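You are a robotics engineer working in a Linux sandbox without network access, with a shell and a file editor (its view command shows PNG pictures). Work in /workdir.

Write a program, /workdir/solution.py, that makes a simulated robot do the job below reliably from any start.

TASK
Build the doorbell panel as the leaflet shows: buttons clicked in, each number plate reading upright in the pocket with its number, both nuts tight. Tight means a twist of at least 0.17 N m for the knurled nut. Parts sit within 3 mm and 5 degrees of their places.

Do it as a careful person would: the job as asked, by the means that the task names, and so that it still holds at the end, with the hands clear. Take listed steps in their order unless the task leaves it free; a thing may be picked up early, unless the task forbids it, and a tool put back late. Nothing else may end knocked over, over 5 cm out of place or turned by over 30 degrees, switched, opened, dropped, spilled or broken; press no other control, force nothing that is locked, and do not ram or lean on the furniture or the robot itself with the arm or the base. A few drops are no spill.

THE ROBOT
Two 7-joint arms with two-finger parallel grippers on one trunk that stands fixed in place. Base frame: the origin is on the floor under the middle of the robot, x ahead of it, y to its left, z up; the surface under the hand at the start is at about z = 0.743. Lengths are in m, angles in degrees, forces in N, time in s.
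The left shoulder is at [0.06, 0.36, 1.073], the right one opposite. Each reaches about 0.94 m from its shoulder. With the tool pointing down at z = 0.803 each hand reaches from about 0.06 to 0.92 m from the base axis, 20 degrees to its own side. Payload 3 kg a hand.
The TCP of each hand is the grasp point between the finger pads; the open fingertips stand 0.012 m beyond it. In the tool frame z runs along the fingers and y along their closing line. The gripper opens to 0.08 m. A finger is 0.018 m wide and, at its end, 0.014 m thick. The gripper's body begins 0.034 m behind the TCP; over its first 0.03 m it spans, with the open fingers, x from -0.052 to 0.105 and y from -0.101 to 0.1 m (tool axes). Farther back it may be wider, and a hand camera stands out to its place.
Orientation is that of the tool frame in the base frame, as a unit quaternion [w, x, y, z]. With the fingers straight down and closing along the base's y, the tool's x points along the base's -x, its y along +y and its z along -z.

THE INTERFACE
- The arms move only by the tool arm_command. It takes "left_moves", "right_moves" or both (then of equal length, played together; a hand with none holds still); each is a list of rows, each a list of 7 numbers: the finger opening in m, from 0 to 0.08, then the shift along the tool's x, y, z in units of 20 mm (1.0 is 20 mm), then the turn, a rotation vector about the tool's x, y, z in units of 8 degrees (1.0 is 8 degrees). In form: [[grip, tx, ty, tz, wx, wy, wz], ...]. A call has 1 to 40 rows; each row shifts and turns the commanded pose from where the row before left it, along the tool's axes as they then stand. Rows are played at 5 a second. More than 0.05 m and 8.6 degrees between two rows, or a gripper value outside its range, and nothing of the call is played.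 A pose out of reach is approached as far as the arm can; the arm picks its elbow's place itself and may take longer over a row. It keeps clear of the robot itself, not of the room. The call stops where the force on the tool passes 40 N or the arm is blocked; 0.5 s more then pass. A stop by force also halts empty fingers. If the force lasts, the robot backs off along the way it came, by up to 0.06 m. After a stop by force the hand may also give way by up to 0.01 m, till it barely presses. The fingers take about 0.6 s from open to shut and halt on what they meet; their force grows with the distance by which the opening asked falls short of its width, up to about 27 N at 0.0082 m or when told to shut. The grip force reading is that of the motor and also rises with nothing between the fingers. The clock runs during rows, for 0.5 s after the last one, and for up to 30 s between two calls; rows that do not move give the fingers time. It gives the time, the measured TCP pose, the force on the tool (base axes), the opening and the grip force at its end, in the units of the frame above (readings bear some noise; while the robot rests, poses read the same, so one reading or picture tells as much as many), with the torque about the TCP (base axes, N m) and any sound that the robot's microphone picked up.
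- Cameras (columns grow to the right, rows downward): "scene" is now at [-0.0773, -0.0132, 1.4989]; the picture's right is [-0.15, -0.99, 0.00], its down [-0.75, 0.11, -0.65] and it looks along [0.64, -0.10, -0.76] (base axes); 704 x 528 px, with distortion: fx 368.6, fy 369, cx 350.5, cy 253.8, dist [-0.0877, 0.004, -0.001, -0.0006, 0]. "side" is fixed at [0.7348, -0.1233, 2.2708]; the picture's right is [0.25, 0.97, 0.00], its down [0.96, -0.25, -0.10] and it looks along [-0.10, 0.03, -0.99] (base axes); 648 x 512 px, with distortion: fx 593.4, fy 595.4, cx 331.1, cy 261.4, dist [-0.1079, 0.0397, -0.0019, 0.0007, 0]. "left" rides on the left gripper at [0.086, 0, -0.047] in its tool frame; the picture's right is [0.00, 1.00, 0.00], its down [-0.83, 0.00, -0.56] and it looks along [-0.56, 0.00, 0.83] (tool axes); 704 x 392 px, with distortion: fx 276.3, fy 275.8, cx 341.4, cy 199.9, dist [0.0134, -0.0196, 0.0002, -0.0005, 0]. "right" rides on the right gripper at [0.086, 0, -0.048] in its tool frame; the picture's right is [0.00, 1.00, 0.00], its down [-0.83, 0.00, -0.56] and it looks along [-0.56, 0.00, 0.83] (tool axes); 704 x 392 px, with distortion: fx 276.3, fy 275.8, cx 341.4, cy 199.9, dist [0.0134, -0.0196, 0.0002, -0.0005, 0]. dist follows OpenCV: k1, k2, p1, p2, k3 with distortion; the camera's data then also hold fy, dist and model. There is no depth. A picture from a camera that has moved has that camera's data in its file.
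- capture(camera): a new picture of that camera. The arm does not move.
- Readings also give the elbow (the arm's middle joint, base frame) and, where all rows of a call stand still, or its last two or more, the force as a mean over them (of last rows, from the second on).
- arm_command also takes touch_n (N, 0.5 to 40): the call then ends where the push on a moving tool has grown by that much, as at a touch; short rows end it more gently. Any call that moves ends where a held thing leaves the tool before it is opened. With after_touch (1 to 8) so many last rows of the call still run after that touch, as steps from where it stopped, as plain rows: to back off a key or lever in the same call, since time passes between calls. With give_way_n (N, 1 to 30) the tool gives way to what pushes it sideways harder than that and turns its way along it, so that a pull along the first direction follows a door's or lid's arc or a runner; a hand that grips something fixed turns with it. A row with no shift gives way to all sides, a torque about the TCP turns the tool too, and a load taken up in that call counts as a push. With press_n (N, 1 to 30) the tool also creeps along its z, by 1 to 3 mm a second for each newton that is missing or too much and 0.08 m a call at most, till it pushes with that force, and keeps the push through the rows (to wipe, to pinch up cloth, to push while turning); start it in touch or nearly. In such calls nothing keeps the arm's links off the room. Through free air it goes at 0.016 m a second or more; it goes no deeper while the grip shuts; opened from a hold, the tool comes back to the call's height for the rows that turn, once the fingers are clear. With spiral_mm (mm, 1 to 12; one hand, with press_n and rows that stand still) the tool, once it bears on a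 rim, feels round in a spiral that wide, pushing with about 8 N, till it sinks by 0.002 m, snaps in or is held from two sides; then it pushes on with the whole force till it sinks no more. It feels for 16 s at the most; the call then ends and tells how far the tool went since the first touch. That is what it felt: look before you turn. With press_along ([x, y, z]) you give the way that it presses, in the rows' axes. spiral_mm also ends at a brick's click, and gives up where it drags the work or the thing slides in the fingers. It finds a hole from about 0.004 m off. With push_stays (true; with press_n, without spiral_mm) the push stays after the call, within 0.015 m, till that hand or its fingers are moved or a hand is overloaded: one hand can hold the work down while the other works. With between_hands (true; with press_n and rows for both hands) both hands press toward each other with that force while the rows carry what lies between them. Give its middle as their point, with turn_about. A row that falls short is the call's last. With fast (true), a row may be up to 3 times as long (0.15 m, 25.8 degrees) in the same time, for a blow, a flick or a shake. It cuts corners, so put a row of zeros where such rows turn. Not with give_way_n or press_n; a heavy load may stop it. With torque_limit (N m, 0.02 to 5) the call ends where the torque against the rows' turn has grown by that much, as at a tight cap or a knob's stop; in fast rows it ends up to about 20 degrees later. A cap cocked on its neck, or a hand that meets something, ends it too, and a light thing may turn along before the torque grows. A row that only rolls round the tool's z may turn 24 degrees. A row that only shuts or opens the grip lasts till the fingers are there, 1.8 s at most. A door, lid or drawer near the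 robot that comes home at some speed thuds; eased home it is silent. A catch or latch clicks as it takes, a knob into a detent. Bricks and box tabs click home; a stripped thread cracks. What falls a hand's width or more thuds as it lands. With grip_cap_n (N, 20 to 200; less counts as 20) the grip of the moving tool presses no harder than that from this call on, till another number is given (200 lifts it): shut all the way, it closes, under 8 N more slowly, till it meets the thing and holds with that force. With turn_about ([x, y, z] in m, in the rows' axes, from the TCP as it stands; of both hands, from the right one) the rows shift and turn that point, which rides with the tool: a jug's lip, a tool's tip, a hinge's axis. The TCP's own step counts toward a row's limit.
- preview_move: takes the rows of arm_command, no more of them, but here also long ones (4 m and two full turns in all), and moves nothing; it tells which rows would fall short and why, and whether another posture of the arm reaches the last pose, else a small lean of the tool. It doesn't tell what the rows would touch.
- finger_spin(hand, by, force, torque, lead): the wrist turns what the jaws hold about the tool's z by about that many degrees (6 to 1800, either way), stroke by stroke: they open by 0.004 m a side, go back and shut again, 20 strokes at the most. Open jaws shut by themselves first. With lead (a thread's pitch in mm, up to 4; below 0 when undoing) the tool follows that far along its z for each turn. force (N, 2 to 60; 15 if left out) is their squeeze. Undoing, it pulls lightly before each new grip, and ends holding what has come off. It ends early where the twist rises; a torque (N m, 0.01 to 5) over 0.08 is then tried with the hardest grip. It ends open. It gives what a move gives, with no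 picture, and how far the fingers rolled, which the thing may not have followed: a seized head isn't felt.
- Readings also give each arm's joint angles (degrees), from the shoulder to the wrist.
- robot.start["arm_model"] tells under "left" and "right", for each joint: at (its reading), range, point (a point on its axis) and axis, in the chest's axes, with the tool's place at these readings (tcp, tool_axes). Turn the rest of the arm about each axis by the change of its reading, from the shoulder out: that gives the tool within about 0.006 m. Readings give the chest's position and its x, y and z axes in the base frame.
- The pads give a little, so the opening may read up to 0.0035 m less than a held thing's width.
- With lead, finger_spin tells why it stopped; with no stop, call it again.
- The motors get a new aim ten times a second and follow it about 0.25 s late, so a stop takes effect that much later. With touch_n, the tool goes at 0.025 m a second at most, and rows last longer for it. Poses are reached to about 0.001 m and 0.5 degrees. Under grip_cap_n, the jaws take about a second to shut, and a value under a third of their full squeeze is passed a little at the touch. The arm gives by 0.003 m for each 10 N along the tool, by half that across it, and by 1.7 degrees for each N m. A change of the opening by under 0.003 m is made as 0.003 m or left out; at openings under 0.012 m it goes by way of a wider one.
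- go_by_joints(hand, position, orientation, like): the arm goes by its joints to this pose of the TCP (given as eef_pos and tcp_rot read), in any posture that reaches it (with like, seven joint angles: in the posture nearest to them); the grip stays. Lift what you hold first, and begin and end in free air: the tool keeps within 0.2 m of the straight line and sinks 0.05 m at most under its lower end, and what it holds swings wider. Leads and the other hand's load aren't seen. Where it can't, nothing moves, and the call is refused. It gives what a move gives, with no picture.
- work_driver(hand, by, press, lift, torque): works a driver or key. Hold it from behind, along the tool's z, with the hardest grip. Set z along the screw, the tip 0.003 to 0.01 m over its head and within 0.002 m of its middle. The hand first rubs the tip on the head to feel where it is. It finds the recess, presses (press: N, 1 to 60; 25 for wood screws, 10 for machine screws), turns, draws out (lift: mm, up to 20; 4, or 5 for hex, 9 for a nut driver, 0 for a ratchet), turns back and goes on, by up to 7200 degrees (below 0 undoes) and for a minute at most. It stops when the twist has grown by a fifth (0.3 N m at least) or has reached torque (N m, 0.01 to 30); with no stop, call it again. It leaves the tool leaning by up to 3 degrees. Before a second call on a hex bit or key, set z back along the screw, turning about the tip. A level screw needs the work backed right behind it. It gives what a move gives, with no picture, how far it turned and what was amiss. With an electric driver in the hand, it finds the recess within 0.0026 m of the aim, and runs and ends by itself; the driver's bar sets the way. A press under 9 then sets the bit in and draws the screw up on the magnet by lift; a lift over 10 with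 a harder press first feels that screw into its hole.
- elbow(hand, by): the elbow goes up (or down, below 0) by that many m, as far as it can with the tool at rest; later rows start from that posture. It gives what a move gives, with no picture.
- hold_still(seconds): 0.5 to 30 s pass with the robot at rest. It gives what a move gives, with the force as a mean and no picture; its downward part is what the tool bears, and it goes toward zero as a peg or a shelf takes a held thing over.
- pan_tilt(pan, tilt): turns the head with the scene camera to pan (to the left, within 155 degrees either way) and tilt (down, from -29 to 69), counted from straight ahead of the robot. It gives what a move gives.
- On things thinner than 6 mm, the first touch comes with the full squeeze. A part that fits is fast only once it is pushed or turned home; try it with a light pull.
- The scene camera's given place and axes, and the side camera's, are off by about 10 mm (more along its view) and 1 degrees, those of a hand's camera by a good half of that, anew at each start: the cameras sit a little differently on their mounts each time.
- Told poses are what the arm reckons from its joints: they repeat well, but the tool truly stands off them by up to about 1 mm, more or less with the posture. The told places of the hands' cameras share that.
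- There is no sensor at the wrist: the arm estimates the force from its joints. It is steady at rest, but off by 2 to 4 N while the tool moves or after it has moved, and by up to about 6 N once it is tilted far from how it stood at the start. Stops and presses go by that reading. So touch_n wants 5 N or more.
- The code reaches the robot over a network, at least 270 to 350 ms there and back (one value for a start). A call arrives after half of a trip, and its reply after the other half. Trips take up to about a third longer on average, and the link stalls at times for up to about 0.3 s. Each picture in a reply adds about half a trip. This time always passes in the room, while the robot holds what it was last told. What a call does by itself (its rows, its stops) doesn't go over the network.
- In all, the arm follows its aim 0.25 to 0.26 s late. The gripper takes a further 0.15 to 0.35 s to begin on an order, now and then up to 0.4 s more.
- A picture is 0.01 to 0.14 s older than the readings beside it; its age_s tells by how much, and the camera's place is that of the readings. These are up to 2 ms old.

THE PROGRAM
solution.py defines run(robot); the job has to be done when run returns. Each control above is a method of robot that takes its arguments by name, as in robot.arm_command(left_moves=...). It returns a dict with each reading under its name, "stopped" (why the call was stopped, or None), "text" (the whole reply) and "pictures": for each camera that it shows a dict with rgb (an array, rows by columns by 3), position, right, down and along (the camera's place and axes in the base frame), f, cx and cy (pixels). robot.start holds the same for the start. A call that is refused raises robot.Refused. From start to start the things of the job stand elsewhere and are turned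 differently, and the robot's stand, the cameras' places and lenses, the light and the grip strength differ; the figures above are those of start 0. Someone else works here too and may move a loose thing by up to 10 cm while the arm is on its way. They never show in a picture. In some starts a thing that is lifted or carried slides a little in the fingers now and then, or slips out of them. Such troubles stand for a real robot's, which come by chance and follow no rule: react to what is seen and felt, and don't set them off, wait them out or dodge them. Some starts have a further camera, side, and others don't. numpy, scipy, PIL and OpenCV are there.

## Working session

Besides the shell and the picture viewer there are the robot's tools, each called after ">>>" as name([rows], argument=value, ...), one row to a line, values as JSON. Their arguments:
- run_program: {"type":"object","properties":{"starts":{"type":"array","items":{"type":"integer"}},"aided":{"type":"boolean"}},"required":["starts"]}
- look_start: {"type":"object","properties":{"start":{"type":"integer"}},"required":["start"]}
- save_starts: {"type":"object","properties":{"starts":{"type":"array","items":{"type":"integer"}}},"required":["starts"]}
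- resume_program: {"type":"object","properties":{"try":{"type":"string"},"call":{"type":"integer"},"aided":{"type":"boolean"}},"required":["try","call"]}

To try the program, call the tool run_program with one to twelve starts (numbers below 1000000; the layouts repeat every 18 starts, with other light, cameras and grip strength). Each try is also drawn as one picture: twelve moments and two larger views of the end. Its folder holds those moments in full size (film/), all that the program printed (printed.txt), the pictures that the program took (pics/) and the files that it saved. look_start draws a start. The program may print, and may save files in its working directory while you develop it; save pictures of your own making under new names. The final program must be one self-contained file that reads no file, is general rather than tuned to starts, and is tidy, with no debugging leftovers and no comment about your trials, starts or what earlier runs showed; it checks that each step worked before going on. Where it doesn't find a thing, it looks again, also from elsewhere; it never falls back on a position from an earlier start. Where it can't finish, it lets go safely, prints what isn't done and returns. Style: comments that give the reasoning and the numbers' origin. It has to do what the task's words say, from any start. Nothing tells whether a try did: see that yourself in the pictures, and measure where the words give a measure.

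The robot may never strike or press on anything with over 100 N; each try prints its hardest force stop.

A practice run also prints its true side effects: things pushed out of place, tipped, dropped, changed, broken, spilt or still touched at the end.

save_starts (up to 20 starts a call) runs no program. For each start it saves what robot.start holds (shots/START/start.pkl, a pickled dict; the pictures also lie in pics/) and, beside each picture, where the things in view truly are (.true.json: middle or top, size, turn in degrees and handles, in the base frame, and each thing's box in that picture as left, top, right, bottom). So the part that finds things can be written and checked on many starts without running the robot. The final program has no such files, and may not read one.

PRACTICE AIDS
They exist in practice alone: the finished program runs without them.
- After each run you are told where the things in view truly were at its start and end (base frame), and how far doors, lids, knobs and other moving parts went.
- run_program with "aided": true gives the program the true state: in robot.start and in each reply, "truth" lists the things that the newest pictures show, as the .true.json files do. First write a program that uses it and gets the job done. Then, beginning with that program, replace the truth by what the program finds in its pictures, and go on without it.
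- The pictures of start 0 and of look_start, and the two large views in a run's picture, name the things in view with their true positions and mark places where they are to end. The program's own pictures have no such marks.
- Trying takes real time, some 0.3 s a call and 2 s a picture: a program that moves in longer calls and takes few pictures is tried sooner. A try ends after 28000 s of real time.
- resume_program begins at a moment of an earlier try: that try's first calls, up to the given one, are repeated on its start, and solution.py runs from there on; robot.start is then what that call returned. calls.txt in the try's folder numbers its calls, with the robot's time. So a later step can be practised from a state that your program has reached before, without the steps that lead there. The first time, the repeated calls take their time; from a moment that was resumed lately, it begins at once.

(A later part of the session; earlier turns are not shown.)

```bash
cd /workdir && ls && ls src dev && wc -l src/*.py && cat src/45_motion.py
```

```text
dev
pics
runs
shots
solution.py
src
start0
tmp
dev:
ba.py
ba2.py
ba_lin.py
base0.py
build.py
ed.py
fing.py
layouts.py
layouts2.py
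lib.py
logger.py
m_close.py
m_elbow.py
m_gather.py
m_nut.py
m_phys.py
mem.sh
mont.py
prep.py
report.py
room.py
room2.py
room3.py
seg.sh
setup.py
t_acc.py
t_cal0.py
t_cal1.py
t_col.py
t_col2.py
t_dims.py
t_dims2.py
t_dry.py
t_find.py
t_monte.py
t_null.py
t_panel.py
t_plan.py
t_shift.py
tr.sh
vis0.py
x_close.py
x_nut.py

src:
10_geometry.py
20_view.py
22_colour.py
25_calibration.py
30_shapes.py
32_fit.py
34_find.py
36_bench.py
40_arm.py
45_motion.py
50_plan.py
60_job.py
   167 src/10_geometry.py
   237 src/20_view.py
    76 src/22_colour.py
    62 src/25_calibration.py
   156 src/30_shapes.py
    36 src/32_fit.py
   223 src/34_find.py
   109 src/36_bench.py
   171 src/40_arm.py
   324 src/45_motion.py
   197 src/50_plan.py
   526 src/60_job.py
  2284 total
def heading(tool):
    """The yaw that aim() would have been given for this pose."""
    local = tool @ inverse(DOWN)
    return np.degrees(np.arctan2(local[..., 1, 0] - local[..., 0, 1], local[..., 0, 0] + local[..., 1, 1]))


def blend(start, goal, share, spin=0.0):
    """Poses on the straight way from start to goal, which turns by spin about the vertical."""
    share = np.asarray(share, float)
    lean = rotation_vector(inverse(start) @ turn(Z, -spin) @ goal)
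    poses = turn(Z, spin * share) @ start @ turn(lean, np.degrees(share))
    poses[..., :3, 3] = start[:3, 3] + share[..., None] * (goal[:3, 3] - start[:3, 3])
    return poses


def steps(start, goal, speed, spin=0.0):
    """The way from start to goal as one pose for each row."""
    lean = apart(turn(Z, spin) @ start, goal)[1]
    rows = max(apart(start, goal)[0] / (speed * ROW_TIME), (abs(spin) + lean) / ROW_TURN)
    rows = int(np.ceil(rows - 1e-3))
    return blend(start, goal, np.arange(1, rows + 1) / rows, spin) if rows else np.zeros((0, 4, 4))


def through(poses):
    return np.concatenate([steps(a, b, CARRY_SPEED) for a, b in zip(poses, poses[1:])])


ROW_TIME, ROW_TURN, MOST_ROWS = 0.2, 8.4, 40
FREE_SPEED, CARRY_SPEED, CLOSE_SPEED = 0.22, 0.14, 0.05  # m/s
CRUISE = 45 * MM  # the lowest point of a travelling hand: above all that stands on the panel
HOP = -6 * MM  # the same for a short way beside the panel: above the loose parts
TUCK = 40  # degrees of the third joint that take the elbow away from the walls
CAMERA = np.array([0.086, 0, -0.047])  # in the tool frame
SIGHT = unit(np.array([-0.42, 0, 0.907]))  # toward the middle of the picture's part without fingers


class Arm:
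    """One arm with its hand camera. Its methods take and give poses in the panel's frame."""

    def __init__(self, robot, side, room, panel):
        self.robot, self.side, self.room = robot, side, room
        self.kinematics = Kinematics(robot.start, side)
        self.calibration = Calibration(panel)
        self.reading = robot.start
        self.commanded = self.told  # base frame
        self.mount = inverse(self.told) @ View(robot.start["pictures"][side]).told
        self.grip = OPEN
        self.part = None  # what it holds
        self.sounds = []  # what was heard while it moved
        self.other = None
        self.ready = False  # till it is calibrated
        self.rest = None  # the posture in which it waits while the other arm works

    # ---- Readings ----

    def read(self, name):
        return np.array(self.reading[f"{self.side}_{name}"], float)

    @property
    def told(self):
        return pose(self.read("eef_pos"), Rotation.from_quat(np.roll(self.read("tcp_rot"), -1)).as_matrix())

    @property
    def panel(self):
        return self.calibration.panel

    @property
    def tool(self):
        return inverse(self.panel) @ self.told

    @property
    def aimed(self):
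        return inverse(self.panel) @ self.commanded

    @property
    def shoulder(self):
        return placed(inverse(self.panel), self.kinematics.points)[0]

    @property
    def load(self):
        """Points on what it holds, in the tool frame."""
        return placed(self.part.held, self.part.shape.hull) if self.part else np.zeros((0, 3))

    def look(self):
        view = View(self.robot.capture(camera=self.side)["pictures"][self.side])
        view.told_tool, view.gap = view.told @ inverse(self.mount), float(self.read("finger_gap"))
        self.calibration.apply(view)
        return view

    # ---- Planning ----

    def easy_heading(self, place):
        """The tool's heading at a place that leaves the wrist in the middle of its range."""
        out = place - self.shoulder
        return np.degrees(np.arctan2(-out[..., 0], out[..., 1]))

    def strain(self, places):
        """How far the places lie outside the ring in which the arm is neither folded nor stretched."""
        radius = length((places - self.shoulder)[..., :2])
        return np.abs(radius - np.clip(radius, 0.42, 0.72)) * self.ready

    def spheres(self, joints):
        centres, radii = self.kinematics.spheres(joints)
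        return placed(inverse(self.panel), centres), radii

    def room_around(self, joints, reached, berth=0.04):
        """How far each posture keeps from the room, the resting other arm and full reach; -1 beyond it."""
        result = np.full(len(joints), -1.0)
        if reached.any():
            centres, radii = self.spheres(joints[reached])
            nearest = self.room.clearance(centres)
            if self.other.rest is not None:
                others, sizes = self.other.spheres(self.other.rest)
                large = sizes > 0.02  # grown by the berth, these cover the other gripper too
                nearest = np.minimum(nearest, (length(centres[:, :, None] - others[large]) - sizes[large]).min(2) - berth)
            spare_reach = 0.045 * MM * (joints[reached, 3] - STRAIGHT_ELBOW) ** 2
            result[reached] = np.minimum((nearest - radii).min(1), spare_reach)
        return result

    def leeway(self, goals):
        """The room around the arm at each pose, with the elbow tucked in where that helps."""
        result = self.room_around(*self.kinematics.solve(self.panel @ goals), 0.08)
        for tuck in (TUCK, -TUCK):
            tight = (result > -0.08) & (result < 0.03)
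            if tight.any():
                tucked = self.room_around(*self.kinematics.solve(self.panel @ goals[tight], tuck), 0.08)
                result[tight] = np.maximum(result[tight], tucked)
        return result

    def first_fit(self, goals, costs, margin):
        """The cheapest of the poses that the arm reaches with that much leeway, or None."""
        for chunk in np.array_split(np.argsort(costs), len(goals) // 120 + 1):
            good = chunk[self.leeway(goals[chunk]) > margin] if len(chunk) else []
            if len(good):
                return goals[good[0]]
        return None

    def lowest(self, tools):
        """Height of the lowest point of the hand and its load."""
        tips = placed(tools, np.r_[finger_points(self.read("finger_gap")), self.load])[..., 2]
        body = placed(tools, HAND_SPHERES[:, :3])[..., 2] - HAND_SPHERES[:, 3]
        return np.minimum(tips.min(-1), body.min(-1))

    def viewpoint(self, target, distance, yaw=0.0, pitch=25.0, roll=0.0):
        """The reachable pose that comes nearest to this way of looking at the target."""
        farther, turned, pitched, rolled = grid([1, 1.25, 1.6], np.arange(-80, 81, 20),
                                                np.arange(-60, 31, 10), np.arange(-45, 46, 15))
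        goals = (aim(target, yaw + turned, pitch + pitched, roll + rolled)
                 @ pose(-CAMERA - distance * farther[:, None] * SIGHT))
        costs = ((farther - 1) / 0.4) ** 2 + (turned / 40) ** 2 + (pitched / 25) ** 2 + (rolled / 25) ** 2
        high = (self.lowest(goals) > 0.03) & (goals[:, 2, 2] < -0.6)
        return self.first_fit(goals[high], costs[high], self.room.margin)

    def way_up(self, tool, room_at):
        """Poses that lead up to cruising height, first as far as needed out from under what hangs above."""
        low, high = (shift(z=max(0.0, height - self.lowest(tool))) @ tool for height in (HOP, CRUISE))
        sidesteps = shift(-np.sign(tool[0, 3]) * np.array([0, 0.025, 0.05, 0.08]))
        ways = [np.array([tool, low, inward @ low, inward @ high]) for inward in sidesteps]

        def shortfall(way):
            room = room_at(way)
            return max(min(room[0] - 2 * MM, self.room.margin) - room.min(), 0)

        return min(ways, key=shortfall) if shortfall(ways[0]) else ways[0]

    def routes(self, goal):
        """Ways to the goal, the shortest first: up, across by way of open space, and down.

        Each is a first leg, a posture to take after it (or None), and a second leg.
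        """
        speed = CARRY_SPEED if self.part else FREE_SPEED
        start, joints = self.aimed, self.read("joint angles")
        rise = self.way_up(start, lambda way: self.room_around(*self.kinematics.follow(joints, self.panel @ way)))
        fall = self.way_up(goal, self.leeway)[::-1]
        # The wrist's range is under a full turn, so it decides which way round to go.
        change = self.kinematics.solve(self.panel @ goal[None])[0][0] - joints
        by_joints = (change[0] + change[2]) * self.kinematics.axes[0, 2] + change[6] * self.kinematics.axes[6, 2]
        likely = by_joints + wrapped(heading(goal) - heading(start) - by_joints)
        hub = np.array([np.clip(self.shoulder[0], -0.2, 0.2), max(self.shoulder[1] + 0.4, -0.3), 0.12])
        hub[1] = max(hub[1], -0.12) if self.part else hub[1]  # a load stays over the bench
        detours = (0, 0), (0.25, 1), (0.5, 0), (0.55, 1), (0.85, 0.2), (1, 1)
        for spin, (pull, sideways) in itertools.product((likely, likely - np.copysign(360, likely)), detours):
            near, far = (blend(end, aim(hub + (1 - sideways) * (end[:3, 3] - hub) * X, heading(end)), pull)
                         for end in (rise[-1], fall[0]))
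            up, across = np.concatenate([through(rise), steps(rise[-1], near, speed)]), steps(near, far, speed, spin)
            down = np.concatenate([steps(far, fall[0], speed), through(fall), goal[None]])
            yield np.concatenate([up, across]), None, down
            for tuck in (0, TUCK, -TUCK):
                postures, reached = self.kinematics.solve(self.panel @ np.array([far, near]), tuck)
                if reached[0]:
                    yield np.concatenate([up, across]), postures[0], down
                if reached[1]:
                    yield up, postures[1], np.concatenate([across, down])

    def route(self, goal, onward, drift):
        """The first way that is clear, together with the poses that are to follow it."""
        joints = self.read("joint angles")
        here = self.room_around(joints[None], np.array([True]))[0]
        there = self.leeway(np.array([goal, *onward])).min()
        best = -np.inf, None
        for first, posture, second in self.routes(goal):
            early = self.kinematics.follow(joints, self.panel @ np.array([self.aimed, *first]))
            late = self.kinematics.follow(early[0][-1] if posture is None else posture,
                                          self.panel @ np.array([*second, *onward]))
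            # Near its ends a way can't be roomier than they are.
            spare = min(self.room_around(*early).min() - min(self.room.margin, here - MM, there - MM),
                        self.room_around(*late).min() - min(self.room.margin, max(there - MM, 3 * MM)))
            aloft = np.concatenate([first, second])
            aloft = aloft[self.lowest(aloft) > CRUISE - MM]
            if self.part and len(aloft):
                spare = min(spare, self.room.clearance(placed(aloft, self.load)).min() - 15 * MM)
            if spare > best[0]: why = (here, there, spare, early, late) #dev
            if spare >= 0 and abs(late[0][-1, 2]) < drift + (0 if posture is None else TUCK):
                return first, posture, second
            if spare > best[0]:
                best = spare, (first, posture, second)
        if best[0] < -max(min(self.room.margin, here, there) - 2 * MM, MM):
            log('NOWAY here %.3f there %.3f spare %.3f' % why[:3], culprit(self, *why[3]), '|', culprit(self, *why[4]), 'from', self.aimed[:3, 3], 'to', goal[:3, 3], joints.round(), [self.kinematics.solve(self.panel @ goal[None], t)[0][0].round() for t in (0, TUCK, -TUCK)], heading(self.aimed), heading(goal)) #dev
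            raise NoWay(f"the {self.side} arm finds no clear way")
        return best[1]

    # ---- Moving ----

    def call(self, control, **arguments):
        """Runs a control after which the commanded pose is the measured one. Returns why it was stopped."""
        self.reading = getattr(self.robot, control)(**arguments)
        self.commanded = self.told
        self.sounds += re.findall("snap|pop", str(self.reading.get("heard")))
        if self.part:
            self.part.frame = self.tool @ self.part.held
            if self.read("finger_gap") < EMPTY_GAP or "left the tool" in (self.reading["stopped"] or ""):
                lost, self.part = self.part, None
                raise Trouble(f"the {lost.shape.name} slipped out of the fingers")
        return self.reading["stopped"]

    def send(self, rows, **options):
        return self.call("arm_command", **{f"{self.side}_moves": [[self.grip, *map(float, row)] for row in rows]}, **options)

    def play(self, poses, **options):
        """Moves through the poses, one to a row. Returns why it was stopped, or None."""
        for first in range(0, len(poses), MOST_ROWS - 1):
            # Rows are relative, so the first one makes up for what the last call was off by.
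            chunk = np.array([self.told, self.commanded, *(self.panel @ poses[first:first + MOST_ROWS - 1])])
            moves = inverse(chunk[:-1]) @ chunk[1:]
            stop = self.send(np.c_[moves[:, :3, 3] / (20 * MM), np.degrees(rotation_vector(moves)) / 8], **options)
            if stop:
                return stop
            distance, angle = apart(self.told, chunk[-1])
            if distance > 6 * MM or angle > 2.5:
                return "it fell short"
            self.commanded = chunk[-1]
        return None

    def glide(self, goal, speed=CLOSE_SPEED, **options):
        """Goes straight to the goal. Returns why it was stopped, or None."""
        return self.play(np.concatenate([steps(self.aimed, goal, speed), goal[None]]), **options)

        self.grip, aimed = float(np.clip(opening, 0, OPEN)), self.commanded
        if not self.send(np.zeros((1, 6))):
            self.commanded = aimed

    def rise(self, height, **options):
        goal = shift(z=height) @ self.aimed
        # A finger that grazes a fitted part can stop the first try.
        return self.glide(goal, **options) and (bool(options) or self.glide(goal))

    def take_posture(self, joints):
        """Swings the elbow while the tool stays where it is. Returns why it was stopped, or None."""
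        goal, start = self.commanded, self.read("joint angles")
        quaternion = np.roll(Rotation.from_matrix(goal[:3, :3]).as_quat(), 1)
        # On the way the tool dips with the square of the swing: by 50 mm for 60 degrees, by 9 mm for 25.
        for like in np.linspace(start, joints, int(np.abs(joints - start).max() / 25) + 2)[1:]:
            try:
                stop = self.call("go_by_joints", hand=self.side, position=goal[:3, 3].tolist(),
                                 orientation=quaternion.tolist(), like=like.tolist())
            except self.robot.Refused as refusal:
                stop = str(refusal)
            if stop:
                return stop
        return None

    def go(self, goal, *onward):
        """Goes to the goal through free air, in a posture that also suits the onward poses."""
        # The elbow is put back up once it has drifted, since the calibration holds best there.
        for drift in (30 if onward else TUCK + 10, 90, np.inf):
            if self.read("joint angles")[3] < STRAIGHT_ELBOW + 4:  # from there it could bend the wrong way
                self.commanded = pose(0.012 * unit(self.kinematics.points[0] - self.told[:3, 3])) @ self.told
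                self.take_posture(self.kinematics.solve(self.commanded[None])[0][0])
            first, posture, second = self.route(goal, onward, drift)
            if posture is None:
                stop = self.play(np.concatenate([first, second]))
            else:
                stop = self.play(first) or self.take_posture(posture) or self.play(second)
            if not stop:
                return
        raise Trouble(f"the {self.side} arm didn't get there: {stop}")

    def travel(self, goal, *onward):
        """Like go(), but the other arm makes room, and an empty hand may go by way of its rest."""
        self.other.park()
        try:
            self.go(goal, *onward)
        except NoWay:
            if self.part:
                raise
            self.park()
            self.go(goal, *onward)

    def choose_rest(self):
        """A posture drawn back to the arm's own side, as far as the walls allow."""
        outward = 1 if self.side == "left" else -1
        swing, radius = grid(np.arange(-50, 46, 5), [0.34, 0.40])
        goals = (pose(self.kinematics.points[0]) @ turn(Z, outward * swing - 90)
                 @ aim(np.c_[0 * radius, radius, 0 * radius - 0.05]))
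        joints, reached = self.kinematics.solve(goals)
        room = self.room_around(joints, reached)
        best = np.argmin(100 * radius - swing + 3000 * np.maximum(0.06 - room, 0))
        self.rest = joints[best] if room[best] > 0.02 else self.read("joint angles")

    def park(self):
        goal = self.kinematics.forward(self.rest)[0]
        if apart(self.told, goal)[0] > 0.03:
            self.go(inverse(self.panel) @ goal)
```

```bash
cd /workdir && cat src/40_arm.py
```

```text
# ======================================================================================
# The room and the arms
# ======================================================================================

# Furniture as boxes (low corner, high corner). The walls and the letter boxes (with their
# knobs) stand 8 mm and more proud of where the pictures put them.
FURNITURE = [
    ((*BENCH[0], BENCH_Z - 0.06), (*BENCH[1], BENCH_Z)),
    ((*MAT[0], BENCH_Z - 0.01), (*MAT[1], MAT_Z)),
    ((*-PANEL_HALF, MAT_Z - 0.01), (*PANEL_HALF, 0.0)),
    ((0.410, 0.200, BENCH_Z), (0.610, 0.450, BENCH_Z + 0.04)),  # two cloths
    ((-0.480, 0.320, BENCH_Z), (-0.180, 0.515, BENCH_Z + 0.08)),
    ((0.558, -0.348, 0.135), (1.0, 0.230, 0.750)),  # letter boxes
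    ((0.546, 0.045, 0.180), (1.0, 0.090, 0.620)),  # their two columns of knobs
    ((0.546, -0.222, 0.180), (1.0, -0.177, 0.620)),
    ((0.740, -2.0, -1.0), (1.5, 1.0, 2.0)),  # right wall
    ((-1.5, -2.0, -1.0), (-0.610, 1.0, 2.0)),  # left wall
    ((-1.5, -2.0, -1.0), (-0.585, -0.290, 2.0)),  # its door frame
    ((-1.5, -0.600, 0.200), (-0.540, -0.360, 0.360)),  # the door's handle
    ((-1.5, -0.290, 0.420), (-0.570, 0.100, 0.800)),  # switches on the left wall
    ((-1.0, 0.180, 0.580), (1.0, 1.0, 2.0)),  # shelf
] + [((*stud - 3 * MM, -0.01), (*stud + 3 * MM, STUD_TOP)) for stud in STUDS]

LEAFLET_SIZE = np.array([0.400, 0.290])
LEAFLET_LEAN = 20  # back from upright


class Room:
    """What the arms must keep clear of, apart from the parts."""

    def __init__(self):
        # Till it has been seen, the leaflet is taken to fill all the space behind the tape.
        self.leaflet = None
        self.margin = 40 * MM  # for travel; it shrinks once the panel is measured

    def clearance(self, points):
        nearest = np.full(points.shape[:-1], 1.0)
        flat = points.reshape(-1, 3)
        first, last = flat.min(0, initial=9) - 0.15, flat.max(0, initial=-9) + 0.15
        for low, high in FURNITURE:
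            if np.all(last > low) and np.all(first < high):
                nearest = np.minimum(nearest, box_distance(points, low, high))
        width, height = LEAFLET_SIZE
        frame, half = self.leaflet, width / 2 + 10 * MM
        if frame is None:
            frame, half = shift(y=TAPE[1, 1]) @ turn(X, -LEAFLET_LEAN), 0.35
        local = placed(inverse(frame), points)
        return np.minimum(nearest, box_distance(local, (-half, -8 * MM, -0.05),
                                                (half, 0.15, height + 10 * MM)))


def finger_points(gap):
    """Points (tool frame) on the pads and the lower stems, close enough to catch a stud."""
    x, y, z = grid(np.linspace(-1, 1, 4) * FINGER_HALF_WIDTH,
                   np.linspace(0.1 * MM, FINGER_THICKNESS, 3), [TIP, 3 * MM, -6 * MM])
    stem_x, back = grid(np.linspace(-1, 1, 3) * 10 * MM, [0.4, 1.0])
    x, z = np.r_[x, stem_x], np.r_[z, -6 * MM - 22 * MM * back]
    y = np.r_[y, 16 * MM + 12 * MM * back] + gap / 2
    return np.r_[np.c_[x, y, z], np.c_[x, -y, z]]


def hand_spheres():
    """Spheres (x, y, z, radius in the tool frame) that cover gripper, camera and wrist."""
    body = [(x, y, z, 0.014) for x in (-0.020, 0.020) for y in np.linspace(-0.09, 0.09, 9)
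            for z in (-0.046, -0.072, -0.098)]
    bulge = [(-0.043, y, -0.043, 0.012) for y in np.linspace(-0.09, 0.09, 7)]
    camera = [(x, y, z, 0.012) for x in (0.075, 0.095) for y in (-0.014, 0.014)
              for z in (-0.043, -0.066)] + [(0.060, 0, -0.085, 0.018)]
    wrist = [(0, 0, z, 0.050) for z in (-0.135, -0.170, -0.207, -0.245)]
    return np.array(body + bulge + camera + wrist + [(-0.060, 0, -0.125, 0.032)])


HAND_SPHERES = hand_spheres()
STRAIGHT_ELBOW = 27  # the fourth joint's reading at full reach


class Kinematics:
    """One arm's joints, after the robot's own description of them. Base frame."""

    def __init__(self, start, side):
        model = start["arm_model"][side]
        chest = pose(start["chest position"], np.array(start["chest axes"]).T)
        self.at, self.limits = np.array(model["at"]), np.array(model["range"]) + [4, -4]
        self.limits[3, 0] = STRAIGHT_ELBOW + 3
        self.points = placed(chest, model["point"])
        self.axes = unit(rotated(chest, model["axis"]))
        tool_axes = Rotation.from_matrix(np.array(model["tool_axes"]).T).as_matrix()
        self.tool = chest @ pose(model["tcp"], tool_axes)
        self.twists = np.zeros((7, 4, 4))
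        self.twists[:, :3, :3] = np.cross(np.eye(3), self.axes[:, None])
        self.twists[:, :3, 3] = np.cross(self.points, self.axes)
        # Spheres on the links: the joint they follow, the centre, the radius. The forearm
        # meets the wrist 0.08 m to one side; both sides are covered.
        upper, elbow, wrist = self.points[2], self.points[3], self.points[4]
        inward = self.axes[5] * (1 if side == "right" else -1)
        self.links = ([(2, upper, 0.07), (4, wrist, 0.058), (4, wrist + 0.08 * inward, 0.055)]
                      + [(3, elbow + s * self.axes[3], 0.065) for s in (-0.055, 0.055)]
                      + [(4, wrist + s * (elbow - wrist) + 0.04 * inward, 0.075) for s in (0.3, 0.6)])

    def chain(self, joints):
        """How each link has moved from the described posture: 7 poses for each posture."""
        angles = np.radians(joints - self.at)[..., None, None]
        steps = np.eye(4) + np.sin(angles) * self.twists + (1 - np.cos(angles)) * (self.twists @ self.twists)
        for i in range(1, 7):
            steps[..., i, :, :] = steps[..., i - 1, :, :] @ steps[..., i, :, :]
        return steps

    def forward(self, joints):
        """The tool's pose and its Jacobian (6 x 7, for radians)."""
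        chain = self.chain(joints)
        tool = chain[..., 6, :, :] @ self.tool
        axes = np.einsum("...jab,jb->...ja", chain[..., :3, :3], self.axes)
        points = np.einsum("...jab,jb->...ja", chain[..., :3, :3], self.points) + chain[..., :3, 3]
        levers = np.cross(axes, tool[..., None, :3, 3] - points)
        return tool, np.swapaxes(np.concatenate([levers, axes], -1), -1, -2)

    def approach(self, joints, goals, moving, rounds):
        """Damped Newton steps of some joints toward the goals: the joints, and which got there."""
        joints = joints.copy()
        for _ in range(rounds):
            tool, jacobian = self.forward(joints)
            spin = 0.5 * np.cross(tool[:, :3, :3], goals[:, :3, :3], axis=1).sum(2)
            error = np.concatenate([goals[:, :3, 3] - tool[:, :3, 3], spin], 1)
            across = np.swapaxes(jacobian[:, :, moving], 1, 2)
            normal = across @ jacobian[:, :, moving] + 1e-4 * np.eye(len(moving))
            step = np.degrees(np.linalg.solve(normal, across @ error[..., None])[..., 0])
            joints[:, moving] += step / np.maximum(1, np.abs(step).max(1, keepdims=True) / 25)
        return joints, length(error) < 1e-3

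    def slack(self, joints):
        """How far the joints stay inside their working range."""
        return np.minimum(joints - self.limits[:, 0], self.limits[:, 1] - joints).min(-1)

    def solve(self, goals, tuck=0.0):
        """Joint angles for a stack of tool poses, and which of them are in reach.

        The third joint is set by tuck: at zero the elbow is up, else it leans to one side.
        """
        out = goals[:, :3, 3] - 0.2 * goals[:, :3, 2] - self.points[0]
        joints = np.tile([0.0, 10, -tuck, 115, 0, 55, 0], (len(goals), 1))
        joints[:, 0] = np.degrees(np.arctan2(out[:, 1], out[:, 0])) * self.axes[0, 2] + tuck
        local = inverse(self.forward(joints)[0]) @ goals
        roll = np.arctan2(local[:, 1, 0] - local[:, 0, 1], local[:, 0, 0] + local[:, 1, 1])
        joints[:, 6] = np.degrees(roll) * np.sign(self.axes[6] @ self.tool[:3, 2])
        joints, there = self.approach(joints, goals, [0, 1, 3, 4, 5, 6], 14)
        middle = self.limits.mean(1)
        joints = middle + wrapped(joints - middle)
        # Straight moves of the tool get neither to a flipped wrist nor out of a tightly folded elbow.
        return joints, there & (self.slack(joints) > 3) & (np.abs(joints[:, 4]) < 85) & (joints[:, 3] < 164)

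    def follow(self, joints, poses):
        """The joint angles along a path, and where it is in reach.

        The robot moves its joints as little as it can, so its posture depends on the way.
        """
        postures, there = [joints[None]], []
        for goal in poses:
            posture, reached = self.approach(postures[-1], goal[None], list(range(7)), 4)
            postures.append(posture)
            there.append(reached[0] and self.slack(posture[0]) > min(0, self.slack(joints) - 6))
        return np.concatenate(postures[1:]), np.array(there)

    def spheres(self, joints):
        """Centres and radii of spheres that cover the arm and the hand without its fingers."""
        chain = self.chain(joints)
        links = [placed(chain[..., joint, :, :], centre[None]) for joint, centre, _ in self.links]
        hand = placed(chain[..., 6, :, :] @ self.tool, HAND_SPHERES[:, :3])
        return (np.concatenate(links + [hand], -2),
                np.r_[[radius for _, _, radius in self.links], HAND_SPHERES[:, 3]])
```

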